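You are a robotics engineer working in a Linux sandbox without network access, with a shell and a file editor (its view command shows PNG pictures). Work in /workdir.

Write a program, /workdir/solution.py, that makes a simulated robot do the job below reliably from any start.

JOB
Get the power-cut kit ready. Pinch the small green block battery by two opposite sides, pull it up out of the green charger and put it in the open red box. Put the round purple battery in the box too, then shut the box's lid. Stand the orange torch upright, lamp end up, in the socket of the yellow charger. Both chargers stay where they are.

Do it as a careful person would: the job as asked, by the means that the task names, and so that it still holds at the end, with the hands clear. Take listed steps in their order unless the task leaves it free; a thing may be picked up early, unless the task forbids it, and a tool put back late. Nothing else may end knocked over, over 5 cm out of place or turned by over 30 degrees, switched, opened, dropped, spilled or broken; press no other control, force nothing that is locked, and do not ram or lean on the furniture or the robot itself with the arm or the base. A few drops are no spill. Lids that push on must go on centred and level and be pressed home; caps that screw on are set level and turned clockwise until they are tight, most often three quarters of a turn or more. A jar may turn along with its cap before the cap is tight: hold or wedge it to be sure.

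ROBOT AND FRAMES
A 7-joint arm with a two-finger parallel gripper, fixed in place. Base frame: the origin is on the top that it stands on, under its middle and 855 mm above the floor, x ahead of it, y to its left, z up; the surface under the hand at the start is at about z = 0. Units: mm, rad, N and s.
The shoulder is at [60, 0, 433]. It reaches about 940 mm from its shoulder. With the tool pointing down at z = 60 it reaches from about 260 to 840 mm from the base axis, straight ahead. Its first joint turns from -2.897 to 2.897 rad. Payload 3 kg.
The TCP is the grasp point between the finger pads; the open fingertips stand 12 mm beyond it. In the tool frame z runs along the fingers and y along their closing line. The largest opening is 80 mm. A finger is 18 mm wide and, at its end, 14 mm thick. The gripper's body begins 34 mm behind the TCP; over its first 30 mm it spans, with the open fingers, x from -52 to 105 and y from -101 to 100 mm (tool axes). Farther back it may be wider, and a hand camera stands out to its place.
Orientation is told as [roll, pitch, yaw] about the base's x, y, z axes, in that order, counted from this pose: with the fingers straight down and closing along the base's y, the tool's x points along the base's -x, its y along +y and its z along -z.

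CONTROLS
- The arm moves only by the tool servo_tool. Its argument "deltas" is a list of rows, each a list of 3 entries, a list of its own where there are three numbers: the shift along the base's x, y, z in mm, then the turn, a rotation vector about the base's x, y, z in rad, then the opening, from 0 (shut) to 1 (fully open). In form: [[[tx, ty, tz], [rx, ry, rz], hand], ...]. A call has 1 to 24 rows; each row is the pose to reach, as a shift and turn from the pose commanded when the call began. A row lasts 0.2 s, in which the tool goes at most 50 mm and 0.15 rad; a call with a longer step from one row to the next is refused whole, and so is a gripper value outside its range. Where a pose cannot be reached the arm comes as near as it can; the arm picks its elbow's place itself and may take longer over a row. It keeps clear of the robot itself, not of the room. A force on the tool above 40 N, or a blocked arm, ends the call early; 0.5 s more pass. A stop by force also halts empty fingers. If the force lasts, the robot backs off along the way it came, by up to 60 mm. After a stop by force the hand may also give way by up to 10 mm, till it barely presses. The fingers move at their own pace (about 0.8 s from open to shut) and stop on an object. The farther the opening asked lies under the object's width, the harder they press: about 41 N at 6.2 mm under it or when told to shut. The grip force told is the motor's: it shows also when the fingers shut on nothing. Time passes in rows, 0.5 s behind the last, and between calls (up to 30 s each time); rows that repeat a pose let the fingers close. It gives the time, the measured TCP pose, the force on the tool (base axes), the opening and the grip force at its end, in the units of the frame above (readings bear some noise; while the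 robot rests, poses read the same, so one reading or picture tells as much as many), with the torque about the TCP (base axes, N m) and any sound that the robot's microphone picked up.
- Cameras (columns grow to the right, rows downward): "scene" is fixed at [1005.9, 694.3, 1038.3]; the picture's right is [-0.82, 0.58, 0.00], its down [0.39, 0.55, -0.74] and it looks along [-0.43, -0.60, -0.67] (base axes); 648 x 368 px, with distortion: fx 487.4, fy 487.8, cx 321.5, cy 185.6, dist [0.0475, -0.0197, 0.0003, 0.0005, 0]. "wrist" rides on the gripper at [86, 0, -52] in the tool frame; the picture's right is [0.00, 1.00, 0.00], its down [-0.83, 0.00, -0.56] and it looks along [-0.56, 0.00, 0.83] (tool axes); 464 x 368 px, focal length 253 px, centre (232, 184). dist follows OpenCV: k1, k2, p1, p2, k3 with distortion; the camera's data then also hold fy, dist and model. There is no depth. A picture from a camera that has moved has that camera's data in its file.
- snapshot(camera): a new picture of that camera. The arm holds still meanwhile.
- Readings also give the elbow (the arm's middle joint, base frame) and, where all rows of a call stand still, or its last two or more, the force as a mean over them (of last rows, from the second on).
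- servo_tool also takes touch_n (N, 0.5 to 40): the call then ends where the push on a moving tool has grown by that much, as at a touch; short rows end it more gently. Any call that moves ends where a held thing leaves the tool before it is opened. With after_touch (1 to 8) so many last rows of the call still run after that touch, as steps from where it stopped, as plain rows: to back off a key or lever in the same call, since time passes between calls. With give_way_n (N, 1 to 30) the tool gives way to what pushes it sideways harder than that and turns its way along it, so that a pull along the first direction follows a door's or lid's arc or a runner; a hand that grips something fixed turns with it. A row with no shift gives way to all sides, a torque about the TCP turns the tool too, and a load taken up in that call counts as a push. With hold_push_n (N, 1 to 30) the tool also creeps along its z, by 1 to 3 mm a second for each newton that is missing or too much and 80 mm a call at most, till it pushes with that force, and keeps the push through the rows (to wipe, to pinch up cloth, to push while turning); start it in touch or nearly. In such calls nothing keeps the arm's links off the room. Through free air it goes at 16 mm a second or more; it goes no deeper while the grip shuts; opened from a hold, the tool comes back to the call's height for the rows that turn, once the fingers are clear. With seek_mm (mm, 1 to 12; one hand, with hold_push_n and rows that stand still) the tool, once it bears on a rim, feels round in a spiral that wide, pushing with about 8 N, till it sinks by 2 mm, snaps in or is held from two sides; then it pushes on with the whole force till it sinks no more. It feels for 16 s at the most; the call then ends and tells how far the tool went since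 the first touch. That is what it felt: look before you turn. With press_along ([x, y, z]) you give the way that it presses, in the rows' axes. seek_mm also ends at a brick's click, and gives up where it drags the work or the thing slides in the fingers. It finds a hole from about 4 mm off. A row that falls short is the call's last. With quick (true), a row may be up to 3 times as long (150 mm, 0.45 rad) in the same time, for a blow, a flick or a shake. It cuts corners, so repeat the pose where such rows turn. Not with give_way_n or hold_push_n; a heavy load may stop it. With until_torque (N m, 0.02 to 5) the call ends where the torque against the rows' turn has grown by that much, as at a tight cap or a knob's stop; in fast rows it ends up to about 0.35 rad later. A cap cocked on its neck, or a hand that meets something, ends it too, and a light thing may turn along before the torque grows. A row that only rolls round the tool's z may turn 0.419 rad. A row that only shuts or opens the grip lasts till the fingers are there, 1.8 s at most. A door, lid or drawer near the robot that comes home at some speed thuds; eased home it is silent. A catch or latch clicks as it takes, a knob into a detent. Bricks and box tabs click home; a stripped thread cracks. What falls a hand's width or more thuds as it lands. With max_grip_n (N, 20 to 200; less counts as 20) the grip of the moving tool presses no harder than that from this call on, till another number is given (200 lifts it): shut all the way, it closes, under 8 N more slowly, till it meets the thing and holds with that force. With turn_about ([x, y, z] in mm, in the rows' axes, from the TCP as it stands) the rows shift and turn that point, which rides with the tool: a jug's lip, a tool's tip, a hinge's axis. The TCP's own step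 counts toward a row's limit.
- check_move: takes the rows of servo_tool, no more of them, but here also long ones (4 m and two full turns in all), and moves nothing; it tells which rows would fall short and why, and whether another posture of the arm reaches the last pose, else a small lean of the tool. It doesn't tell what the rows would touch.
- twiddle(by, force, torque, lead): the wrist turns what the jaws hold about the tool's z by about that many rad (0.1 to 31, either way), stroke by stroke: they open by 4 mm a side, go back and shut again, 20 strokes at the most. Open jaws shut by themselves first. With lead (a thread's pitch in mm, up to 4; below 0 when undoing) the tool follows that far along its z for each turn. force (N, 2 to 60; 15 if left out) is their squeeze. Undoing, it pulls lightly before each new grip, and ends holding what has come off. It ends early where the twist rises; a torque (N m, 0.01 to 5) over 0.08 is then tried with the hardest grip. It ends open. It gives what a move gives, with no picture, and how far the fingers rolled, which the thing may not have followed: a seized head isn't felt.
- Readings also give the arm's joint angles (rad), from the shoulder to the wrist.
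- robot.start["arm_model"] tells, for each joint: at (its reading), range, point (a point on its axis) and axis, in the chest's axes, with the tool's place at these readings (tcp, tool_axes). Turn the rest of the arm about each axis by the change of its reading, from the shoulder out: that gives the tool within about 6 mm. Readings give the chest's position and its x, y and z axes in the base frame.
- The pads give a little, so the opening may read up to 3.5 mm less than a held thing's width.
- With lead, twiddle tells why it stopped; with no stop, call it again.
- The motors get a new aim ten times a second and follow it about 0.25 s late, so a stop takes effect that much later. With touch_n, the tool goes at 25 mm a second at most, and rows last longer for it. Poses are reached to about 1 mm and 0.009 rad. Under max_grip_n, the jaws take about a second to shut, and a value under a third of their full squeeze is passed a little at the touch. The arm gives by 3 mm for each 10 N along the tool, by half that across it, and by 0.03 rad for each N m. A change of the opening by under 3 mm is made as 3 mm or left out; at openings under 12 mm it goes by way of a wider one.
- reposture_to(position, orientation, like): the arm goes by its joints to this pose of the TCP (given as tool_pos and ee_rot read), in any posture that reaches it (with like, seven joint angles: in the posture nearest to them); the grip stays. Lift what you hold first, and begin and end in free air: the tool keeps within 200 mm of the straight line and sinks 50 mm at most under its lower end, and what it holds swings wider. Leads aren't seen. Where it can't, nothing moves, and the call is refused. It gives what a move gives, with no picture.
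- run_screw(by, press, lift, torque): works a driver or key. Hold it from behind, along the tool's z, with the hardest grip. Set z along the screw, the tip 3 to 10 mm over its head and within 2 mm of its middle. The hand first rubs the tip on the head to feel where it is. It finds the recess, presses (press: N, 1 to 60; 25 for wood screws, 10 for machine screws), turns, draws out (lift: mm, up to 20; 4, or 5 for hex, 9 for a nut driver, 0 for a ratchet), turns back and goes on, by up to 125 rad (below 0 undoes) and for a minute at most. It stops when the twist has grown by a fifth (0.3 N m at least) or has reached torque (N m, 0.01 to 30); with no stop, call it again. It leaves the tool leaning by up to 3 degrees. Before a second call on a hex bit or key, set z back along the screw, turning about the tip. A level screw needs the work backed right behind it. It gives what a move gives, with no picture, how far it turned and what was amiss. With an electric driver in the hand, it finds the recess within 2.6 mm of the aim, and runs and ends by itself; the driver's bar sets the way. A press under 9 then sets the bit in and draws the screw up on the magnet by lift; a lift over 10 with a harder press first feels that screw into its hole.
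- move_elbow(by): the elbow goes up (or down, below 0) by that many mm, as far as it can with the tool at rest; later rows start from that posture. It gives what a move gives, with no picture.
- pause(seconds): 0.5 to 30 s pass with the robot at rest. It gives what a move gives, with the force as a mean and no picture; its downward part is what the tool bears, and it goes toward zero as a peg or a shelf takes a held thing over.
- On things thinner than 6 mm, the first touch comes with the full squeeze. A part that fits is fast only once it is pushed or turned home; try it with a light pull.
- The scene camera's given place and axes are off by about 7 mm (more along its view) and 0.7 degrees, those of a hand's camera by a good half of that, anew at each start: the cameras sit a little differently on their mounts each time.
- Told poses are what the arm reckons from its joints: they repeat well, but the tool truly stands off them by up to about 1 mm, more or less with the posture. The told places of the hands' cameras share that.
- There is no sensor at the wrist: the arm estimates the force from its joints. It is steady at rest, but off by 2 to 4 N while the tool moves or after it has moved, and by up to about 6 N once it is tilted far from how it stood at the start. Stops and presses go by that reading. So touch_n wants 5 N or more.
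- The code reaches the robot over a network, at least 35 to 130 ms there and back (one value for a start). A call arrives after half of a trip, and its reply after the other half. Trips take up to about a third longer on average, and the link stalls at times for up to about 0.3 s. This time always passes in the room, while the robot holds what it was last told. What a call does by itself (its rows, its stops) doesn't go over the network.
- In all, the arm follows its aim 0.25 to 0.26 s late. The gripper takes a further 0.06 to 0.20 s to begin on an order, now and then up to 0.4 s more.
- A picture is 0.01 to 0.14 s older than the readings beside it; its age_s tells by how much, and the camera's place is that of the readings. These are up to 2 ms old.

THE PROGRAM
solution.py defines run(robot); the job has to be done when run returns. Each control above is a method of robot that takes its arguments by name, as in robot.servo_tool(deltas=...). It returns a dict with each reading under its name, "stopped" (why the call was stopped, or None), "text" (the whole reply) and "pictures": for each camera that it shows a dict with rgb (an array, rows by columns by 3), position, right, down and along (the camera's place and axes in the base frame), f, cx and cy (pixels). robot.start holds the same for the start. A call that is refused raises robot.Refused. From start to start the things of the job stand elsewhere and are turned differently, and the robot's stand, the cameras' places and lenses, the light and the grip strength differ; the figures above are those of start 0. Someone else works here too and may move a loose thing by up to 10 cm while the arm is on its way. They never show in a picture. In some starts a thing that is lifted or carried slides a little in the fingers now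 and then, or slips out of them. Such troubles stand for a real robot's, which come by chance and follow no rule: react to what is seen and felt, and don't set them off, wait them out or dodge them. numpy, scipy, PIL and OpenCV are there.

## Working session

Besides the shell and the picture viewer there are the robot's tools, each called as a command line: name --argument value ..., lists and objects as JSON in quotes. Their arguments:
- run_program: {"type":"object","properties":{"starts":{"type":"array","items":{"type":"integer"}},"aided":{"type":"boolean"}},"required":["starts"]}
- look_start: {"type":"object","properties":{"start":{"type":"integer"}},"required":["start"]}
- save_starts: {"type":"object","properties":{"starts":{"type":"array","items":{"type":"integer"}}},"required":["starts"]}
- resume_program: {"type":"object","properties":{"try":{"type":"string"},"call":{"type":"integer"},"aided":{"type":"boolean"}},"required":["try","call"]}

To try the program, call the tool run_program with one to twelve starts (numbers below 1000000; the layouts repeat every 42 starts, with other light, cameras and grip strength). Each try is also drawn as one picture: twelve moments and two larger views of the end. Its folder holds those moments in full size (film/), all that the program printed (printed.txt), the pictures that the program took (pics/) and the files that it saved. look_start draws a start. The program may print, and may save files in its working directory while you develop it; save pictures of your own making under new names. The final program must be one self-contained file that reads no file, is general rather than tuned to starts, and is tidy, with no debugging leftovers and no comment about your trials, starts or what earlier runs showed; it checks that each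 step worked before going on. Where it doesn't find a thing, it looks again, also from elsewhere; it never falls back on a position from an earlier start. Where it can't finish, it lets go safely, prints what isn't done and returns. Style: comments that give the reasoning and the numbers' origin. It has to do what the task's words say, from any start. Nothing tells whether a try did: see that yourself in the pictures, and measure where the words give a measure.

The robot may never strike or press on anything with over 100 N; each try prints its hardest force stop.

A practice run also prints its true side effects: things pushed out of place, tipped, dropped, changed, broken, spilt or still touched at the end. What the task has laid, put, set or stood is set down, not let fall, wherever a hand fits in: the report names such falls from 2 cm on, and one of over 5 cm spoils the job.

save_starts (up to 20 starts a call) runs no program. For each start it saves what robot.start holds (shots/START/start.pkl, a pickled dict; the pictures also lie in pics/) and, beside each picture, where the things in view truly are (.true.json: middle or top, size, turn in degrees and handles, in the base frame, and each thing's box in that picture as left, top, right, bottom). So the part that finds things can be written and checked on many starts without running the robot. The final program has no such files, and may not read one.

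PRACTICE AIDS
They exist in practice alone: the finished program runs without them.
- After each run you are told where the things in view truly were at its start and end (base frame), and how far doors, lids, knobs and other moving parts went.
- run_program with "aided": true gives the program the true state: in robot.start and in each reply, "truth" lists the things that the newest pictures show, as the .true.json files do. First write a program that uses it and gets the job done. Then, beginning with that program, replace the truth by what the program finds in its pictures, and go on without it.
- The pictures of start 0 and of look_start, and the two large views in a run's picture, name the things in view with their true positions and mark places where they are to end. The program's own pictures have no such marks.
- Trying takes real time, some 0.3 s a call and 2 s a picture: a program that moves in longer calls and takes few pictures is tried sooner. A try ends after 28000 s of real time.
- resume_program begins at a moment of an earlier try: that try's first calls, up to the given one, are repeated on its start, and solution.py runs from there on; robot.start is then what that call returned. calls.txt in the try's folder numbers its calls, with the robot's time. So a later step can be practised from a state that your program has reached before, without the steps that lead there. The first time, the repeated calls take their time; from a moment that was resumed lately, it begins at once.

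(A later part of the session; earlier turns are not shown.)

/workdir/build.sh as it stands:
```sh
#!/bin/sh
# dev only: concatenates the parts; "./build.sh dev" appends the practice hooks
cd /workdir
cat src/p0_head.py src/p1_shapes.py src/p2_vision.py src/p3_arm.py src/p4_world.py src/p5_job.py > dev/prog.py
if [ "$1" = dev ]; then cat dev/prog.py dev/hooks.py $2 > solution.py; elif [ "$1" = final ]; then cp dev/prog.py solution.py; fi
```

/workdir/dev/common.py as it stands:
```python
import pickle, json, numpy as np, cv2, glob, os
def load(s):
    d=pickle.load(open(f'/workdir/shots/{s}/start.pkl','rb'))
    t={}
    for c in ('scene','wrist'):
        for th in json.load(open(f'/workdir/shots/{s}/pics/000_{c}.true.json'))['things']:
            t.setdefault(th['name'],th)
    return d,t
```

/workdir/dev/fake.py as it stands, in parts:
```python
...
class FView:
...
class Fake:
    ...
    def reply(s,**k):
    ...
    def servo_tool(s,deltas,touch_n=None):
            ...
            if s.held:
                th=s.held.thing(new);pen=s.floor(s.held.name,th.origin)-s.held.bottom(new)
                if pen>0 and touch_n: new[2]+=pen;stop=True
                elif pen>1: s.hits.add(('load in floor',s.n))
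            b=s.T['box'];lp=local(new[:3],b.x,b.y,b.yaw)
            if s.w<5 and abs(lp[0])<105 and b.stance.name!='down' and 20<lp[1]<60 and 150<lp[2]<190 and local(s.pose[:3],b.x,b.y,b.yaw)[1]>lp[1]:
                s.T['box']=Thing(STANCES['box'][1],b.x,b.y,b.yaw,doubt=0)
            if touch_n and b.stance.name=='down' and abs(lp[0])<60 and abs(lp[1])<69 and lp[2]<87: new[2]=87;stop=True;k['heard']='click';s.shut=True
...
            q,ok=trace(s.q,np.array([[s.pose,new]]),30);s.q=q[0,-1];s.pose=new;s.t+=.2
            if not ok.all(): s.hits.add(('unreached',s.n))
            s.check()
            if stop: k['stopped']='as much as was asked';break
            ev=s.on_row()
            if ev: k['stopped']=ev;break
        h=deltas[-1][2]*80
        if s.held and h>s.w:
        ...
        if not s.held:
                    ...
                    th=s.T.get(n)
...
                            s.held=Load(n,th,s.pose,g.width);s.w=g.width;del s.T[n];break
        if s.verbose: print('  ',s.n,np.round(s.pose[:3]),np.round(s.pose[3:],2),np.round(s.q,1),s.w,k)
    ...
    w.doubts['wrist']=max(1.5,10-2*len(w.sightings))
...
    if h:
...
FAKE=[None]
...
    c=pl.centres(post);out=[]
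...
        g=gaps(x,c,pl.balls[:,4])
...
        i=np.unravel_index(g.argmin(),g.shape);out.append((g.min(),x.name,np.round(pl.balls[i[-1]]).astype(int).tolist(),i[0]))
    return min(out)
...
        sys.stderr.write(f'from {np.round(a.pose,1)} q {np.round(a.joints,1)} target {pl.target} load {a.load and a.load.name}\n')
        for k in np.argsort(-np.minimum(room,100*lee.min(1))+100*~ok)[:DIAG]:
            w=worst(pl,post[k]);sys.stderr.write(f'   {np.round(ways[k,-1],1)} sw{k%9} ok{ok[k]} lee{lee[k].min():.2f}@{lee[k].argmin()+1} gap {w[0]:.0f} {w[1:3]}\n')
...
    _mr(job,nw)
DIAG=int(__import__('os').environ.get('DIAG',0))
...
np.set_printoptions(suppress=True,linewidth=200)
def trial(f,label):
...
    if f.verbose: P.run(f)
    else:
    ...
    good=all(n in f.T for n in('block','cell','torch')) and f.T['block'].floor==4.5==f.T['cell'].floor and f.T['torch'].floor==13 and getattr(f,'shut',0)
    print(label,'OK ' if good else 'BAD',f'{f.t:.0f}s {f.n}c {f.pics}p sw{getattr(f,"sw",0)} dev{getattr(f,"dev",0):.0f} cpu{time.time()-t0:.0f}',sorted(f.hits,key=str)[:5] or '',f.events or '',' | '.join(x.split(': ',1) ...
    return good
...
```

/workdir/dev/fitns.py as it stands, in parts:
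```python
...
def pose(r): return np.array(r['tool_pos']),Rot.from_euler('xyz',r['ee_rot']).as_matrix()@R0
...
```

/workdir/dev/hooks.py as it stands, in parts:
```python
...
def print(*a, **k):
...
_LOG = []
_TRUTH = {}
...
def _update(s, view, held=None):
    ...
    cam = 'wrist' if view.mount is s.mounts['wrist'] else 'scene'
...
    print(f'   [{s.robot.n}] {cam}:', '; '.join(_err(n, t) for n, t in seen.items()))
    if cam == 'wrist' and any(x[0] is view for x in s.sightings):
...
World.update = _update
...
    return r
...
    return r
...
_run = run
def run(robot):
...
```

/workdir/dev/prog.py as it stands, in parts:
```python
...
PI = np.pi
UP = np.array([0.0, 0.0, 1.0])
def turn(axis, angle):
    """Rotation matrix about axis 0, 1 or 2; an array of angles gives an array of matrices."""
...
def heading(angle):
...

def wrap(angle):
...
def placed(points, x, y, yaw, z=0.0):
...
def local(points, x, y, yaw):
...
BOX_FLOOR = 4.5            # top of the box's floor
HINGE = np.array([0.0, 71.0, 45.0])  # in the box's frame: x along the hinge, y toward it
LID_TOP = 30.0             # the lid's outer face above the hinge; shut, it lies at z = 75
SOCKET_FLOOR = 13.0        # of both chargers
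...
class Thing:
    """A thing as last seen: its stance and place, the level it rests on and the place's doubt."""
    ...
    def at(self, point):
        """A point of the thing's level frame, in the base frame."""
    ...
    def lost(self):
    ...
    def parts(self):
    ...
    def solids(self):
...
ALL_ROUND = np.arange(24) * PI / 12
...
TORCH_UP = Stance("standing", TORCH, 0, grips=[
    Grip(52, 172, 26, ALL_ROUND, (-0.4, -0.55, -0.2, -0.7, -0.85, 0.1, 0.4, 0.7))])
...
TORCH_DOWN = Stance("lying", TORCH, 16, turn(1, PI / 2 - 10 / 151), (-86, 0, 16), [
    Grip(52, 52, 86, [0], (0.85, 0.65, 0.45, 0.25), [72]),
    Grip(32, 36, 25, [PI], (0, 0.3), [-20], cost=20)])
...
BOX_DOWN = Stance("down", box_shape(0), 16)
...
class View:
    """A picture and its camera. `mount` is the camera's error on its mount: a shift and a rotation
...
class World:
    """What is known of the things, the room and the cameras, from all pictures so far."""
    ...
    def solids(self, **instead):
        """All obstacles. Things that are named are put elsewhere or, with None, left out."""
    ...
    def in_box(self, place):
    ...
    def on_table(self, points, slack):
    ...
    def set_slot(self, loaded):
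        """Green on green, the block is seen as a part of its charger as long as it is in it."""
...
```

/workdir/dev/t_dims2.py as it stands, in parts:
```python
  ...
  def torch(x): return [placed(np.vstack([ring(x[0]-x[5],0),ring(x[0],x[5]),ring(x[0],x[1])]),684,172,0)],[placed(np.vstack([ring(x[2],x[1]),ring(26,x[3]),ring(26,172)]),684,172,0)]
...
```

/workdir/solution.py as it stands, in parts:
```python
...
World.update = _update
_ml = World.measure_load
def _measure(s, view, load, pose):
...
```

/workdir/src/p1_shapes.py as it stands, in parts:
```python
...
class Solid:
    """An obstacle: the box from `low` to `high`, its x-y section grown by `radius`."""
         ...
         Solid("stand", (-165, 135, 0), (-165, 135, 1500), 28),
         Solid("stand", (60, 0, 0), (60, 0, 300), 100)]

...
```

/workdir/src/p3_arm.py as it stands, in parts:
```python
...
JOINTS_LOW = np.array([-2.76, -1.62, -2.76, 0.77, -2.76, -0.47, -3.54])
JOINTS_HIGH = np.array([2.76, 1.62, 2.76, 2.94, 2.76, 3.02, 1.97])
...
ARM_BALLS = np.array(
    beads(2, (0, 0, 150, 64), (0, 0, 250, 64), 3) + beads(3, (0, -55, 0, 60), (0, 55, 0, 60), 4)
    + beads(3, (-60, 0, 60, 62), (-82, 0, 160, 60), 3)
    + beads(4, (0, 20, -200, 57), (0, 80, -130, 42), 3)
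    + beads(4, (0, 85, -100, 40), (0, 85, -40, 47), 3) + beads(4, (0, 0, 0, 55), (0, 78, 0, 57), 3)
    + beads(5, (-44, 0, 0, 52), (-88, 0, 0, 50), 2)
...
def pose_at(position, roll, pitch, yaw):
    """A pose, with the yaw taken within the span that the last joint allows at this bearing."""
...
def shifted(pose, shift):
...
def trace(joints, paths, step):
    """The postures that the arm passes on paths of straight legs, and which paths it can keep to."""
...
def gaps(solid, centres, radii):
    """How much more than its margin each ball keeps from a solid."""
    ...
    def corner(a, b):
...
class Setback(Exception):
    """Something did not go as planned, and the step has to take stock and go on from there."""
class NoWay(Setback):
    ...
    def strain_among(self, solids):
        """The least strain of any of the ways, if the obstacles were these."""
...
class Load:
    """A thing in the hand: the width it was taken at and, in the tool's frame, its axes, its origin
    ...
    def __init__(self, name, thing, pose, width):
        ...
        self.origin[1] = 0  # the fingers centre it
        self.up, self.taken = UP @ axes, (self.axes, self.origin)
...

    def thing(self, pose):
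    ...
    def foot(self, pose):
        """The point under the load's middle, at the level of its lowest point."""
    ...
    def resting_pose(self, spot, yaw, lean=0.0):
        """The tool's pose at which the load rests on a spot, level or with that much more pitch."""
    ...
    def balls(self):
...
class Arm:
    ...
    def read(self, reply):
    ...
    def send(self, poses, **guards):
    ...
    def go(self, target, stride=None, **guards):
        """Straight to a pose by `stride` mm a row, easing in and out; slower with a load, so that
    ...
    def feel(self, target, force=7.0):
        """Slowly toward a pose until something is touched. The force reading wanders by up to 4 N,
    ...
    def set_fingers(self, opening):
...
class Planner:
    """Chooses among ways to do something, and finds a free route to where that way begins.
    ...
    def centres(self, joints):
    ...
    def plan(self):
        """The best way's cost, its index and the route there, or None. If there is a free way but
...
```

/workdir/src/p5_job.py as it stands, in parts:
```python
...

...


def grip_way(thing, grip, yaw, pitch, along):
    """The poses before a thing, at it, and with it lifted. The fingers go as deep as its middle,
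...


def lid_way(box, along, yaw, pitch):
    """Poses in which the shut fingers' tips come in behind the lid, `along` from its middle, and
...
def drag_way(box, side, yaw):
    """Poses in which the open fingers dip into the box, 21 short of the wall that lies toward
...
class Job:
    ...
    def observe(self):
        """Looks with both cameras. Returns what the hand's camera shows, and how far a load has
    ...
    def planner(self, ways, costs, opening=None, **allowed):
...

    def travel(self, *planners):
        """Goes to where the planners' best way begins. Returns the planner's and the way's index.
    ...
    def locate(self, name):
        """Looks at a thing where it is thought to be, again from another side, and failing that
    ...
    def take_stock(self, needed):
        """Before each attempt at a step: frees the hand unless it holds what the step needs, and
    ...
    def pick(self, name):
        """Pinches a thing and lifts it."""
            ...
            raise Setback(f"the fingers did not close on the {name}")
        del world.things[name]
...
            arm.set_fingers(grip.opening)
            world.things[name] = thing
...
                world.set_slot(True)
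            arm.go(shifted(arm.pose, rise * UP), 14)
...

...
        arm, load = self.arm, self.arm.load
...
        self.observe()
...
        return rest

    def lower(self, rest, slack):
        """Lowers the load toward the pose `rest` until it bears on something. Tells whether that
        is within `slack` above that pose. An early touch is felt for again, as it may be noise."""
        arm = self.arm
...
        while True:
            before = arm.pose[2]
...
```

```bash
cd /workdir; python - <<'E'
p='src/p5_job.py'
s=open(p).read()
s=s[:s.index('        del world.things[name]\n        arm.load, at = Load')]+'''        del world.things[name]
        arm.load, at = Load(name, thing, arm.pose, arm.width), shifted(arm.pose, [0, 0, 0])
        if thing.stance is TORCH_DOWN and grip.width > 40:
            arm.load.stance, arm.load.up = TORCH_UP, arm.load.axes[:, 2]
        rise = 50 if thing.floor else 25
        arm.go(shifted(at, rise * UP), 10)
        # What has slid hangs by its very top and would soon fall, so it is put back and taken anew.
        if self.observe()[1] > 7 and self.regrips < 5:
            self.regrips += 1
            self.lower(at, rise)
            arm.set_fingers(grip.opening)
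            world.things[name] = thing
            if name == "block" and thing.floor == SOCKET_FLOOR:
                world.set_slot(True)
            arm.go(shifted(arm.pose, rise * UP), 14)
            raise Setback(f"the {name} has slid in the fingers")

    def hold_over(self, spots, costs, height, yaws, touching=("table",)):
        """Takes the load to that height over the best of the spots, looks how it sits in the
        fingers by now, and returns the pose at which it would rest there."""
        arm, load = self.arm, self.arm.load
        # A battery settles by itself if it is set down askew by up to 0.25 rad.
        level = load.resting_pose(spots[0], 0)[4]
        leans = {0.0, 0.0 if load.name == "torch" else float(np.clip(0.25 - level, -0.25, 0.25))}
        options = list(itertools.product(spots, yaws, leans))
        rests = [load.resting_pose(*option) for option in options]
        _, chosen = self.travel(self.planner(
            [[shifted(rest, height * UP), rest] for rest in rests],
            np.repeat(costs, len(yaws) * len(leans)) + [5 * abs(lean) for _, _, lean in options],
            arm.width + load.slack, touching=touching))
        self.observe()
        rest = load.resting_pose(*options[chosen])
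        rest[5] = arm.pose[5] + wrap(rest[5] - arm.pose[5])
        return rest

    def lower(self, rest, slack):
        """Lowers the load toward the pose `rest` until it bears on something. Tells whether that
        is within `slack` above that pose. An early touch is felt for again, as it may be noise."""
        arm = self.arm
        arm.go(np.concatenate([rest[:2], arm.pose[2:3], rest[3:]]))
        while True:
            before = arm.pose[2]
            if not arm.feel(shifted(rest, -10 * UP)) or arm.pose[2] < rest[2] + 2:
                return True
            if before - arm.pose[2] < 2:
                return arm.pose[2] < rest[2] + slack

    def release(self, floor, rise):
        """Opens the fingers round the resting load and draws them straight up."""
        arm, load = self.arm, self.arm.load
        across = load.thing(arm.pose).axes @ load.stance.axes[0]
        yaw = np.arctan2(across[1], across[0]) if load.stance.turns else 0.0
        place = load.thing(arm.pose).origin - placed(load.stance.shift, 0, 0, yaw)
        self.world.things[load.name] = Thing(load.stance, *place[:2], yaw, floor, 4)
        arm.set_fingers(arm.width + load.slack)
        arm.go(shifted(arm.pose, rise * UP), 14)

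    def set_aside(self, no_way=None):
        """Sets the load down on a roomy spot nearby, well within the table's edges. If it has been
        in the way, the spot is one where it no longer is."""
        world, arm, load = self.world, self.arm, self.arm.load
        spots = world.room.at([(x, y, 0) for x in range(-150, 281, 43) for y in range(-20, 301, 40)])
        room = np.min([gaps(solid, spots + 20 * UP, 0) for solid in world.solids()
                       if solid.name != "table"], 0)
        costs = (np.linalg.norm(spots - load.foot(arm.pose), axis=1) / 150
                 + 4 * np.maximum(1 - room / 130, 0)
                 + np.maximum(np.linalg.norm(spots, axis=1) - 720, 0) / 50)
        best = [k for k in np.argsort(costs) if room[k] > 35 and not world.in_box(spots[k])]
        if no_way:
            for k in best:
                aside = Thing(load.stance, *spots[k, :2], 0, doubt=6)
                costs[k] += min(no_way.strain_among(world.solids(torch=aside)), 20)
        best = sorted(best, key=lambda k: costs[k])[:12]
        rest = self.hold_over(spots[best], costs[best], 25, ALL_ROUND[::2])
        if not self.lower(rest, 24):
            arm.go(shifted(arm.pose, 30 * UP))
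            raise Setback(f"the {load.name} met something above the table")
        self.release(0.0, 65)
        self.observe()

    def draw_box(self, side):
        """Draws the box along the table toward one of its sides."""
        world, arm, box = self.world, self.arm, self.world.things["box"]
        ways = [drag_way(box, side, np.arctan2(side[1], side[0]) + yaw) for yaw in ALONG]
        way = ways[self.travel(self.planner(ways, [0, 0], 50, touching=("box",)))[1]]
        self.check_box(box)
        if not arm.feel(way[1], 9):
            self.box_drawn += turn(2, box.yaw) @ side * BOX_SHIFT
            arm.feel(way[2], 14)
            arm.go(shifted(arm.pose, turn(2, box.yaw) @ side * -8), 8)
        arm.go(shifted(arm.pose, (way[0][2] - arm.pose[2]) * UP), 14)
        world.things["box"] = Thing(box.stance, *box.at(BOX_SHIFT * side)[:2], box.yaw, doubt=15)
        self.locate("box")

    def make_room(self, no_way):
        """Takes the torch out of the way or, failing that, draws the box a little aside. A load
        is put down first, and so gets a new grip as well."""
        world, arm, box = self.world, self.arm, self.world.things["box"]
        target = no_way.planners[0].target
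        torch_blocks = (target != "torch" and "torch" in world.things
                        and np.isfinite(no_way.strain_among(world.solids(torch=None))))
        if arm.load:
            torch_blocks = torch_blocks and np.isinf(no_way.strain_among(world.solids()))
            self.set_aside()
        if torch_blocks:
            self.pick("torch")
            self.set_aside(no_way)
        elif target in ("block", "cell", "torch") and box.stance is not BOX_DOWN:
            sides = [heading(k * PI / 2) for k in range(4)]
            costs = [self.cost_of_drawing(box, side, no_way) for side in sides]
            if np.isfinite(min(costs)):
                self.draw_box(sides[np.argmin(costs)])

    def cost_of_drawing(self, box, side, no_way):
        """The strain that is left with the box drawn to a side, if it may go there."""
        world, drawn = self.world, Thing(box.stance, *box.at(BOX_SHIFT * side)[:2], box.yaw)
        body, lid = drawn.parts()
        if (np.linalg.norm(self.box_drawn + drawn.place - box.place) > BOX_SHIFT + 1
                or not world.on_table(body, 20) or any(
                    gaps(solid, np.vstack([body, lid]), 0).min() < 0
                    for solid in world.solids(box=None) if solid.name not in ("table", "block"))):
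            return np.inf
        return min(no_way.strain_among(world.solids(box=drawn)),
                   no_way.strain_among(world.solids(box=drawn, torch=None)) + 5)

    def check_box(self, planned):
        box = self.world.things["box"]
        if (box.doubt > 14 or np.linalg.norm(box.place - planned.place)
                + 100 * abs(wrap(box.yaw - planned.yaw)) > 12):
            raise Setback("the box stands elsewhere than planned")

    # The steps

    def stow(self, name):
        """Puts a battery into the box."""
        world, arm = self.world, self.arm
        if not arm.load:
            if world.in_box(world.things[name].place):
                return
            self.pick(name)
        box = world.things["box"]
        if box.stance is BOX_DOWN:
            self.locate("box")
            raise Setback("the box is not open")
        spots = np.array(list(itertools.product((-66, -33, 0, 33, 66), (-36, -12, 15), [BOX_FLOOR])))
        # The block goes toward an end, to leave the hand room for the round battery.
        costs = -np.abs(spots[:, 0]) / 40 * (name == "block")
        rest = self.hold_over(box.at(spots), costs, 62, box.yaw + ALL_ROUND[::2])
        self.check_box(box)
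        # Unseen, the battery may hang up to 25 mm lower in the fingers; the rim is 38 higher.
        if not self.lower(rest, 28):
            arm.go(shifted(rest, 72 * UP))
            world.things["box"] = box.lost()
            raise Setback(f"the {name} met something above the box's floor")
        self.release(BOX_FLOOR, 72)
        if not world.in_box(self.locate(name).place):
            raise Setback(f"the {name} is not in the box")

    def shut_lid(self):
        """Tips the lid over, and presses it home."""
        world, arm = self.world, self.arm
        box = self.locate("box")
        if box.stance is not BOX_DOWN:
            # Straight down or, where that is too near the base, leaning at a corner.
            options = list(itertools.product((0, -36, 36, -72, 72), ALL_ROUND[::2], [0.0]))
            options += [(72 * np.cos(yaw), yaw, pitch)
                        for yaw in ALONG for pitch in (0.15, 0.3, 0.6, 0.9, 1.2)]
            ways = [lid_way(box, *option) for option in options]
            costs = [abs(along) / 72 + pitch for along, _, pitch in options]
            way = ways[self.travel(self.planner(ways, costs, 0, target="lid"))[1]]
            self.observe()
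            self.check_box(box)
            if arm.feel(way[1], 9):
                arm.go(way[0])
                raise Setback("the fingers met something behind the lid")
            arm.send(np.concatenate([np.linspace(a, b, 4)[1:] for a, b in zip(way[1:], way[2:])]))
            arm.go(shifted(arm.pose, 50 * UP))
            world.things["box"] = Thing(BOX_DOWN, box.x, box.y, box.yaw, doubt=10)
            world.watched = ["box", "yellow", "torch"]
            box = self.locate("box")
            if box.stance is not BOX_DOWN:
                raise Setback("the lid has not come down")
        for name in ("block", "cell"):
            world.things.pop(name, None)
        # It rests on its catch, 5 mm high at the place where it is pressed, until it clicks home.
        shut = box.at(HINGE + [0, -120, LID_TOP + 12])
        ways = [[pose_at(shut + z * UP, 0, 0, yaw) for z in (30, 0)] for yaw in ALL_ROUND[::2]]
        above, home = ways[self.travel(self.planner(ways, np.zeros(len(ways)), 0, target="lid"))[1]]
        for force in (8, 16, 28, 38):
            touched = arm.go(shifted(home, -16 * UP), 2.5, touch_n=force)
            done = "click" in str(arm.reply.get("heard")) or (
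                touched and abs(arm.pose[2] - home[2]) < 2)
            if done or not touched:
                break
        arm.go(above)
        if not done:
            raise Setback("the lid has not clicked shut")

    def charge_torch(self):
        """Stands the torch in the yellow charger's socket."""
        world, arm = self.world, self.arm
        if not arm.load:
            if self.torch_is_home():
                return
            self.locate("yellow")
            lay = world.things["torch"].stance is TORCH_DOWN
            self.pick("torch")
            if lay:
                self.set_aside()
                raise Setback("the torch lay on its side and has to be taken anew")
        if arm.load.stance is not TORCH_UP:
            self.set_aside()
            raise Setback("the torch is not held upright")
        charger = world.things["yellow"]
        rest = self.hold_over([charger.at(SOCKET_FLOOR * UP)], [0], 48, ALL_ROUND,
                              ("table", "yellow"))
        now = world.things["yellow"]
        if now.doubt > 14 or np.linalg.norm(now.place - charger.place) > 8:
            raise Setback("the yellow charger stands elsewhere than planned")
        # The socket leaves 2.5 mm to each side, and the foot's bevel guides it in from 2 more.
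        for aside in [np.zeros(3)] + [4 * heading(angle) for angle in ALL_ROUND[::4]]:
            if self.lower(shifted(rest, aside), 12):
                break
            arm.go(shifted(arm.pose, 10 * UP), 6)
        else:
            self.set_aside()
            raise Setback("the torch does not go into the socket")
        self.release(SOCKET_FLOOR, 65)
        if not self.torch_is_home():
            raise Setback("the torch does not stand in the socket")

    def torch_is_home(self):
        """Whether it stands in the socket; where it seems to, a look has to confirm it."""
        def seated(torch):
            return torch.stance is TORCH_UP and torch.floor == SOCKET_FLOOR

        return seated(self.world.things["torch"]) and seated(self.locate("torch"))

    def withdraw(self):
        """Takes the hand well clear, with a last look at the box."""
        if self.locate("box").stance is not BOX_DOWN:
            raise Setback("the lid is not down")

    # Going through them

    def see_through(self, aim, step, needs=None):
        """Attempts a step until it has worked, and tells whether it has."""
        no_way = None
        for _ in range(12):
            try:
                if self.world.surveyed:
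                    self.take_stock(needs)
                if no_way:
                    blocked, no_way = no_way, None
                    self.make_room(blocked)
                    self.take_stock(needs)
                step()
                return True
            except Setback as setback:
                print(f"{aim}: {setback}")
                no_way = setback if isinstance(setback, NoWay) else None
        return False

    def let_go(self):
        """Sets a load down, on a free spot or else right below, and lifts the hand clear."""
        arm = self.arm
        for put_down in (self.set_aside, self.set_down_here):
            try:
                if arm.load:
                    put_down()
            except Setback as setback:
                print(f"letting go: {setback}")

    def set_down_here(self):
        arm = self.arm
        self.lower(shifted(arm.pose, -arm.load.foot(arm.pose)[2] * UP), 0)
        self.release(0.0, 65)


def run(robot):
    job = Job(robot)
    steps = [("finding the chargers", job.survey),
             ("the block battery in the box", lambda: job.stow("block"), "block"),
             ("the round battery in the box", lambda: job.stow("cell"), "cell"),
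             ("the lid shut", job.shut_lid),
             ("the torch in its charger", job.charge_torch, "torch"),
             ("the hand clear", job.withdraw)]
    for number, step in enumerate(steps):
        if not job.see_through(*step):
            job.let_go()
            print("Not done:", ", ".join(aim for aim, *_ in steps[number:]))
            return
    print("Done.")
'''
s=s.replace('''        return Planner(self.arm, self.world.solids(), ways, costs, opening or self.arm.width,
                       **allowed)''','''        opening = self.arm.width if opening is None else opening
        return Planner(self.arm, self.world.solids(), ways, costs, opening, **allowed)''')
s=s.replace('arm.load, at = Load(name, thing, arm.pose, arm.width), shifted(arm.pose, [0, 0, 0])','arm.load, rise, at = Load(name, thing, arm.pose, arm.width), lifted[2] - at[2], arm.pose')
s=s.replace('        rise = 50 if thing.floor else 25\n','')
s=s.replace('''def grip_way(''','''BOX_SHIFT = 40.0  # how far the box may be drawn aside; 50 would count as out of place


def grip_way(''',1)
open(p,'w').write(s)
p='src/p3_arm.py'
s=open(p).read()
s=s.replace('''        self.up, self.taken = UP @ axes, (self.axes, self.origin)
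''','''        self.up, self.taken = UP @ axes, (self.axes, self.origin)
        self.slack = 26 if name == "torch" else 10  # by which the fingers open to let it go
''')
open(p,'w').write(s)
# fake + hooks follow the new interfaces
p='dev/fake.py'
s=open(p).read()
s=s.replace('''                    for g in (th.stance.grips if th else ()):
                        if np.linalg.norm(th.at([g.along,0,0])[:2]-s.pose[:2])<5 and s.pose[2]<th.floor+g.top and abs(wrap(th.yaw+g.yaw-s.pose[5]))<.14:
                            s.held=Load(n,th,s.pose,g.width);s.w=g.width;del s.T[n];break''','''                    for g,gy,al in [(g,y,a) for g in (th.stance.grips if th else ()) for y in g.yaws for a in g.alongs]:
                        if np.linalg.norm(th.at([al,0,0])[:2]-s.pose[:2])<5 and s.pose[2]<th.floor+g.top and abs(wrap(th.yaw+gy-s.pose[5]))<.14:
                            s.held=Load(n,th,s.pose,g.width);s.w=g.width;del s.T[n];break''')
s=s.replace('''            q,ok=trace(s.q,np.array([[s.pose,new]]),60)''','''            if not s.held and abs(s.w-50)<1 and 25<lp[2]<40 and abs(lp[0])<130 and abs(lp[1])<90 and (np.abs(local(s.pose[:3],b.x,b.y,b.yaw)[:2])<[92.5,56.5]).all():
                d=turn(2,b.yaw)@np.r_[np.sign(lp[:2])*np.maximum(np.abs(lp[:2])-[92,56],0),0]
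                for n in('box','block','cell'):
                    o=s.T.get(n)
                    if o and (n=='box' or o.floor==4.5): s.T[n]=Thing(o.stance,*(o.place+d)[:2],o.yaw,o.floor,0)
                s.drag=getattr(s,'drag',0)+d
            q,ok=trace(s.q,np.array([[s.pose,new]]),30)''')
a=s.index('def cals(w,view)');b=s.index('np.set_printoptions')
s=s[:a]+'''def cals(w,view,seen): w.doubts['scene']=8. if w.doubts['wrist']<7 else 28.
def ml(load,view,pose):
    h=FAKE[0].held
    if h:
        load.axes,load.origin=h.axes,h.origin
        if load.stance is TORCH_UP: load.up=load.axes[:,2]
    return np.linalg.norm(load.origin-load.taken[1])
FAKE=[None]
FView.belies=lambda v,t:not any(o.shape.colour==t.shape.colour and np.linalg.norm(o.place-t.place)<t.doubt+20 for o in FAKE[0].T.values()) and v.cam=='scene'
World.take,World.search,World.calibrate_wrist,World.calibrate_scene,Load.measure=take,search,calw,cals,ml
def worst(pl,post):
    c=pl.centres(post);out=[]
    for x in pl.solids:
        g=gaps(x,c,pl.balls[:,4])
        if x.name in pl.touching: g[...,len(ARM_BALLS):]=99
        if x.name==pl.target: g[...,pl.balls[:,0]==7]=99
        i=np.unravel_index(g.argmin(),g.shape);out.append((g.min(),x.name,np.round(pl.balls[i[-1]]).astype(int).tolist(),i[0]))
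    return min(out)
_mr=Job.make_room
def make_room(job,nw):
    for pl in nw.planners if DIAG else ():
        a=pl.arm;post,ok=pl.traced;ways=pl.ways.repeat(9,0)
        room=np.min([g.min(1) for g in pl.room(post,True,pl.solids).values()]+[np.full(len(post),99)],0);lee=np.minimum(post-JOINTS_LOW,JOINTS_HIGH-post).min(1)
        sys.stderr.write(f'from {np.round(a.pose,1)} q {np.round(a.joints,1)} target {pl.target} load {a.load and a.load.name}\\n')
        for k in np.argsort(-np.minimum(room,100*lee.min(1))+100*~ok)[:DIAG]:
            w=worst(pl,post[k]);sys.stderr.write(f'   {np.round(ways[k,-1],1)} sw{k%9} ok{ok[k]} lee{lee[k].min():.2f}@{lee[k].argmin()+1} gap {w[0]:.0f} {w[1:3]}\\n')
    job.dn=getattr(job,'dn',0)+1
    if DIAG and job.dn>=int(__import__('os').environ.get('DN',1)): raise SystemExit
    _mr(job,nw)
DIAG=int(__import__('os').environ.get('DIAG',0))
Job.make_room=make_room
_sa=Job.set_aside
def sa(job,nw=None): job.robot.events.append('aside:'+job.arm.load.name);_sa(job,nw)
Job.set_aside=sa
_db=Job.draw_box
def db(job,side): job.robot.events.append(f'draw{np.round(side[:2])}');_db(job,side)
Job.draw_box=db
'''+s[b:]
s=s.replace("t0=time.time();out=io.StringIO()","t0=time.time();out=io.StringIO();FAKE[0]=f")
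s=s.replace("' | '.join(x[-70:] for x in u if x!='Done.')","' | '.join(x.split(': ',1)[-1].replace('the arm finds no free way','NOWAY').replace('the ','')[-50:] for x in u if x!='Done.')")
open(p,'w').write(s)
p='dev/hooks.py'
s=open(p).read()
a=s.index('_ml = World.measure_load');b=s.index('_run = run')
s=s[:a]+'''_ml = Load.measure
def _measure(load, view, pose):
    r = _ml(load, view, pose); t = load.thing(pose)
    _LOG[-1][1]['load'] = (load.name, load.taken, load.stance is TORCH_UP, pose.copy(), view.mount.copy())
    c = t.origin + 86 * t.axes[:, 2] * (load.name == 'torch')
    print(f'        load sunk {r:.1f} axis', np.round(t.axes[:, 2], 3), 'centre', np.round(c, 1), 'true', _TRUTH.get(load.name))
    return r
Load.measure = _measure
_bel = View.belies
def _belies(v, t):
    r = _bel(v, t)
    if r: print('        BELIES', t.shape.colour, np.round(t.place))
    return r
View.belies = _belies
'''+s[b:]
s=s.replace("    print(f'   [{s.robot.n}] {cam}:'","    if _LOG[-1][0] == 'snap': _LOG[-1][1]['cal'] = (view.mount.copy(), view.doubt, dict(_TRUTH))\n    print(f'   [{s.robot.n}] {cam}:'")
open(p,'w').write(s)
E
./build.sh; cd dev; export OMP_NUM_THREADS=1; (timeout 500 python fake.py 2 0 5 8 16 26 > f1.txt 2>&1 & timeout 500 python fake.py 15 35 30 38 29 33 37 39 > f2.txt 2>&1; wait); cat f1.txt f2.txt | cut -c1-220
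```

```text
Traceback (most recent call last):
  File "/workdir/dev/fake.py", line 171, in <module>
    try: trial(Fake(s,verbose='v' in sys.argv),s)
         ~~~~~^^^^^^^^^^^^^^^^^^^^^^^^^^^^^^^^^^^
  File "/workdir/dev/fake.py", line 163, in trial
    with contextlib.redirect_stdout(out): P.run(f)
                                          ~~~~~^^^
  File "/workdir/dev/prog.py", line 1607, in run
    if not job.see_through(*step):
           ~~~~~~~~~~~~~~~^^^^^^^
  File "/workdir/dev/prog.py", line 1575, in see_through
    step()
    ~~~~^^
  File "/workdir/dev/prog.py", line 1601, in <lambda>
    ("the block battery in the box", lambda: job.stow("block"), "block"),
                                             ~~~~~~~~^^^^^^^^^
  File "/workdir/dev/prog.py", line 1458, in stow
    self.pick(name)
    ~~~~~~~~~^^^^^^
  File "/workdir/dev/prog.py", line 1324, in pick
    arm.go(shifted(at, rise * UP), 10)
    ~~~~~~^^^^^^^^^^^^^^^^^^^^^^^^^^^^
  File "/workdir/dev/prog.py", line 774, in go
    if self.send(self.pose + np.outer(np.cumsum(speeds) / speeds.sum(), change), **guards):
       ~~~~~~~~~^^^^^^^^^^^^^^^^^^^^^^^^^^^^^^^^^^^^^^^^^^^^^^^^^^^^^^^^^^^^^^^^^^^^^^^^^^
  File "/workdir/dev/prog.py", line 760, in send
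    return self.call(self.robot.servo_tool, deltas=rows, **guards)
           ~~~~~~~~~^^^^^^^^^^^^^^^^^^^^^^^^^^^^^^^^^^^^^^^^^^^^^^
  File "/workdir/dev/prog.py", line 744, in call
    self.read(control(**arguments))
              ~~~~~~~^^^^^^^^^^^^^
  File "/workdir/dev/fake.py", line 71, in servo_tool
    th=s.held.thing(new);pen=s.floor(s.held.name,th.origin)-s.held.bottom(new)
                                                            ^^^^^^^^^^^^^
AttributeError: 'Load' object has no attribute 'bottom'
Traceback (most recent call last):
  File "/workdir/dev/fake.py", line 171, in <module>
    try: trial(Fake(s,verbose='v' in sys.argv),s)
         ~~~~~^^^^^^^^^^^^^^^^^^^^^^^^^^^^^^^^^^^
  File "/workdir/dev/fake.py", line 163, in trial
    with contextlib.redirect_stdout(out): P.run(f)
                                          ~~~~~^^^
  File "/workdir/dev/prog.py", line 1607, in run
    if not job.see_through(*step):
           ~~~~~~~~~~~~~~~^^^^^^^
  File "/workdir/dev/prog.py", line 1575, in see_through
    step()
    ~~~~^^
  File "/workdir/dev/prog.py", line 1601, in <lambda>
    ("the block battery in the box", lambda: job.stow("block"), "block"),
                                             ~~~~~~~~^^^^^^^^^
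  File "/workdir/dev/prog.py", line 1458, in stow
    self.pick(name)
    ~~~~~~~~~^^^^^^
  File "/workdir/dev/prog.py", line 1324, in pick
    arm.go(shifted(at, rise * UP), 10)
    ~~~~~~^^^^^^^^^^^^^^^^^^^^^^^^^^^^
  File "/workdir/dev/prog.py", line 774, in go
    if self.send(self.pose + np.outer(np.cumsum(speeds) / speeds.sum(), change), **guards):
       ~~~~~~~~~^^^^^^^^^^^^^^^^^^^^^^^^^^^^^^^^^^^^^^^^^^^^^^^^^^^^^^^^^^^^^^^^^^^^^^^^^^
  File "/workdir/dev/prog.py", line 760, in send
    return self.call(self.robot.servo_tool, deltas=rows, **guards)
           ~~~~~~~~~^^^^^^^^^^^^^^^^^^^^^^^^^^^^^^^^^^^^^^^^^^^^^^
  File "/workdir/dev/prog.py", line 744, in call
    self.read(control(**arguments))
              ~~~~~~~^^^^^^^^^^^^^
  File "/workdir/dev/fake.py", line 71, in servo_tool
    th=s.held.thing(new);pen=s.floor(s.held.name,th.origin)-s.held.bottom(new)
                                                            ^^^^^^^^^^^^^
AttributeError: 'Load' object has no attribute 'bottom'
```

```bash
cd /workdir/dev; sed -i 's/s.held.bottom(new)/s.held.foot(new)[2]/' fake.py; export OMP_NUM_THREADS=1; (timeout 560 python fake.py 2 0 5 8 16 26 > f1.txt 2>&1 & timeout 560 python fake.py 15 35 30 38 29 33 37 39 > f2.txt 2>&1; wait); tail -n 12 f1.txt f2.txt | cut -c1-220
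```

```text
==> f1.txt <==
2 OK  151s 105c 40p sw2 dev9 cpu13   
0 OK  172s 125c 48p sw4 dev11 cpu17 [('unreached', 14)] ['aside:torch'] NOWAY
5 OK  173s 108c 40p sw3 dev10 cpu18   
8 OK  192s 118c 42p sw6 dev12 cpu24  ['draw[-0. -1.]'] NOWAY
16 OK  148s 103c 40p sw2 dev18 cpu11   
26 OK  170s 124c 48p sw4 dev11 cpu14  ['aside:torch'] NOWAY

==> f2.txt <==
15 OK  150s 106c 40p sw3 dev18 cpu11   
35 BAD 104s 95c 46p sw3 dev6 cpu16   NOWAY | lid shut, torch in its charger, hand clear
30 OK  156s 103c 40p sw2 dev15 cpu16   
38 OK  163s 110c 40p sw6 dev15 cpu35   
29 OK  195s 129c 48p sw1 dev0 cpu17  ['aside:torch'] NOWAY
33 OK  201s 132c 48p sw4 dev9 cpu24  ['aside:torch'] NOWAY
37 OK  186s 128c 48p sw3 dev14 cpu17  ['aside:torch'] NOWAY
39 OK  190s 127c 48p sw6 dev12 cpu18  ['aside:torch'] NOWAY
```

```bash
cd /workdir/dev; export OMP_NUM_THREADS=1; python fake.py 5 v | sed -n '10,32p' | cut -c1-150; python fake.py 16 v | sed -n '1,16p' | cut -c1-150; DIAG=6 python fake.py 35 2>&1 | cut -c1-150
```

```text
   18 [ 600. -220.   52.] [0.   0.5  1.57] [ 0.1  0.9 -0.4  2.  -0.7  0.3 -1.1] 44.0 {}
   19 [ 600. -220.   52.] [0.   0.5  1.57] [ 0.1  0.9 -0.4  2.  -0.7  0.3 -1.1] 26 {}
   20 [ 600. -220.  102.] [0.   0.5  1.57] [ 0.1  0.7 -0.4  2.1 -0.7  0.3 -1.2] 26 {}
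   23 [478. -54. 132.] [0.  0.5 0.6] [ 0.3  0.5 -0.4  2.3 -0.2  0.8 -0.5] 26 {}
   24 [465. -17. 120.] [ 0.    0.5  -0.19] [ 0.3  0.5 -0.3  2.3  0.3  0.9 -0.1] 26 {}
   25 [452.  20. 108.] [ 0.    0.5  -0.98] [ 0.2  0.5 -0.2  2.4  0.8  0.7  0.2] 26 {}
   26 [491.  92. 105.] [ 0.    0.5  -1.76] [ 0.2  0.5 -0.1  2.4  1.5  0.5  0.5] 26 {}
   29 [491.  92. 105.] [ 0.    0.5  -1.76] [ 0.2  0.5 -0.1  2.4  1.5  0.5  0.5] 26 {}
   30 [491.  92.  43.] [ 0.    0.5  -1.76] [ 0.2  0.7 -0.   2.3  1.6  0.5  0.3] 26 {'stopped': 'as much as was asked'}
   31 [491.  92.  43.] [ 0.    0.5  -1.76] [ 0.2  0.7 -0.   2.3  1.6  0.5  0.3] 36.0 {}
   32 [491.  92. 115.] [ 0.    0.5  -1.76] [ 0.2  0.4 -0.1  2.4  1.5  0.5  0.5] 36.0 {}
   33 [491.  50. 169.] [ 0.    0.59 -1.57] [ 0.2  0.3 -0.2  2.5  1.1  0.7  0.6] 36.0 {}
   36 [491.  50. 169.] [ 0.    0.59 -1.57] [ 0.2  0.3 -0.2  2.5  1.1  0.7  0.6] 50.0 {}
   37 [499.   1. 244.] [ 0.    0.34 -1.7 ] [ 0.2  0.  -0.3  2.6  0.7  0.6  1.1] 50.0 {}
   38 [630. -17. 259.] [0.   0.08 0.26] [ 0.1  0.3 -0.2  2.1  0.1  0.8 -0.3] 50.0 {}
   39 [760. -35. 273.] [ 0.   -0.18  2.22] [-0.2  0.7  0.2  1.4  0.   1.1 -2.3] 50.0 {}
   swivel [ 0.1  0.7 -0.3  1.4  0.3  1.2 -2.5]
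   swivel [ 0.3  0.8 -0.5  1.4  0.5  1.2 -2.6]
   42 [736. 110.  64.] [ 0.   -0.3   3.07] [ 0.4  1.2 -0.3  1.2  0.4  1.2 -3.1] 50.0 {}
   43 [749.   2.  70.] [ 0.   -0.3   3.07] [ 0.2  1.2 -0.4  1.1  0.4  1.2 -3.2] 50.0 {}
   46 [749.   2.  70.] [ 0.   -0.3   3.07] [ 0.2  1.2 -0.4  1.1  0.4  1.2 -3.2] 50.0 {}
   47 [733.   3.  17.] [ 0.   -0.3   3.07] [ 0.2  1.3 -0.3  1.1  0.4  1.1 -3.3] 50.0 {}
   48 [733.   3.  17.] [ 0.   -0.3   3.07] [ 0.2  1.3 -0.3  1.1  0.4  1.1 -3.3] 32 {}
   1 [ 699. -125.  219.] [0.   0.25 0.3 ] [ 0.1  0.7 -0.3  1.6  0.1  1.1 -0.5] 80.0 {}
   4 [ 795. -149.  219.] [ 0.    0.25 -1.27] [-0.   1.  -0.4  1.   0.5  1.3  0.8] 80.0 {}
   7 [788. -62. 256.] [ 0.    0.31 -0.84] [ 0.   1.  -0.3  1.   0.4  1.5  0.6] 80.0 {}
   8 [683. -51. 209.] [0.   0.59 1.27] [ 0.3  0.7 -0.3  1.7 -0.5  1.  -0.9] 80.0 {}
   9 [ 702. -160.  229.] [0.   0.59 1.27] [ 0.1  0.7 -0.3  1.7 -0.5  1.  -1.1] 80.0 {}
   12 [ 702. -160.  229.] [0.   0.59 1.27] [ 0.1  0.7 -0.3  1.7 -0.5  1.  -1.1] 35.0 {}
   swivel [ 0.5  0.9 -0.8  1.7  0.   0.9 -1.4]
   swivel [ 0.7  1.1 -1.   1.7  0.3  0.9 -1.6]
   15 [ 628. -220.   86.] [0.  0.7 0. ] [ 0.2  1.4 -0.9  1.1  0.6  1.6 -0.6] 35.0 {}
   18 [ 628. -220.   86.] [0.  0.7 0. ] [ 0.2  1.4 -0.9  1.1  0.6  1.6 -0.6] 35.0 {}
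   19 [ 600. -220.   52.] [0.  0.7 0. ] [ 0.3  1.4 -0.9  1.2  0.7  1.5 -0.6] 35.0 {}
   20 [ 600. -220.   52.] [0.  0.7 0. ] [ 0.3  1.4 -0.9  1.2  0.7  1.5 -0.6] 17 {}
   21 [ 600. -220.  102.] [0.  0.7 0. ] [ 0.3  1.3 -0.9  1.3  0.6  1.6 -0.7] 17 {}
   24 [642. -88. 122.] [0.  0.7 0. ] [ 0.5  1.3 -0.9  1.2  0.7  1.7 -0.5] 17 {}
   25 [513. -50. 115.] [0.   0.7  0.59] [ 1.   1.1 -1.   2.   0.5  1.2 -0.9] 17 {}
   26 [538. -34. 105.] [0.   0.7  0.59] [ 1.   1.1 -0.9  1.9  0.5  1.2 -0.9] 17 {}
from [ 45.5 382.5 314.5   0.    0.6   1.6] q [ 2.1  0.  -0.5  2.3  0.   1.4  0. ] target lid load None
   [-24.  429.4 117.8   0.    0.3   3.1] sw0 okTrue lee-0.03@4 gap -8 ('stand', [4, 0, 78, 0, 57])
   [-22.2 429.3 118.2   0.    0.2   3.1] sw5 okTrue lee-0.09@4 gap -10 ('stand', [3, 0, 55, 0, 60])
   [-22.2 429.3 118.2   0.    0.2   3.1] sw0 okTrue lee-0.10@4 gap 10 ('stand', [3, 0, 55, 0, 60])
   [-22.2 429.3 118.2   0.    0.2   3.1] sw1 okTrue lee-0.11@4 gap 7 ('stand', [4, 0, 78, 0, 57])
   [-22.2 429.3 118.2   0.    0.2   3.1] sw2 okTrue lee-0.12@4 gap -4 ('stand', [4, 0, 78, 0, 57])
   [-24.  429.4 117.8   0.    0.3   3.1] sw1 okTrue lee-0.04@4 gap -13 ('stand', [4, 0, 78, 0, 57])
^ 35
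```

```bash
cd /workdir; cat > dev/ed.py <<'E'
def sub(path, old, new, count=1):
    path='/workdir/'+path
    s=open(path).read(); assert old in s,(path,old[:70]); open(path,'w').write(s.replace(old,new,count))
E
cd dev; python - <<'E'
from ed import sub
p='src/p5_job.py'
sub(p,'''            # Straight down or, where that is too near the base, leaning at a corner.
            options = list(itertools.product((0, -36, 36, -72, 72), ALL_ROUND[::2], [0.0]))
            options += [(72 * np.cos(yaw), yaw, pitch)
                        for yaw in ALONG for pitch in (0.15, 0.3, 0.6, 0.9, 1.2)]
            ways = [lid_way(box, *option) for option in options]
            costs = [abs(along) / 72 + pitch for along, _, pitch in options]
            way = ways[self.travel(self.planner(ways, costs, 0, target="lid"))[1]]
''','''            planner = self.lid_planner(box)
            way = planner.ways[self.travel(planner)[1]]
''')
sub(p,'''    def check_box(self, planned):''','''    def lid_planner(self, box):
        """The hand tips the lid straight from above or, too near the base for that, at a corner."""
        options = list(itertools.product((0, -36, 36, -72, 72), ALL_ROUND[::2], [0.0]))
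        options += [(72 * np.cos(yaw), yaw, pitch) for yaw in ALONG for pitch in (0.3, 0.6, 0.9, 1.2)]
        return Planner(self.arm, self.world.solids(box=box),
                       [lid_way(box, *option) for option in options],
                       [abs(along) / 72 + pitch for along, _, pitch in options], 0, target="lid")

    def check_box(self, planned):''')
sub(p,'''        elif target in ("block", "cell", "torch") and box.stance''','''        elif target and box.stance''')
sub(p,'''            return np.inf
        return min(no_way''','''            return np.inf
        if no_way.planners[0].target == "lid":
            return (self.lid_planner(drawn).plan() or [np.inf])[0]
        return min(no_way''')
sub('src/p1_shapes.py','Solid("stand", (60, 0, 0), (60, 0, 300), 100)]','Solid("stand", (60, 0, 0), (60, 0, 300), 100, margin=0)]')
E
cd ..; ./build.sh dev; cd dev; python fake.py 35 | cut -c1-200
```

```text
35 BAD 96s 77c 34p sw3 dev6 cpu21  ['draw[-0. -1.]', 'draw[-0. -1.]', 'draw[-0. -1.]', 'draw[-0. -1.]', 'draw[-0. -1.]', 'draw[-0. -1.]'] NOWAY | lid shut, torch in its charger, hand clear
```

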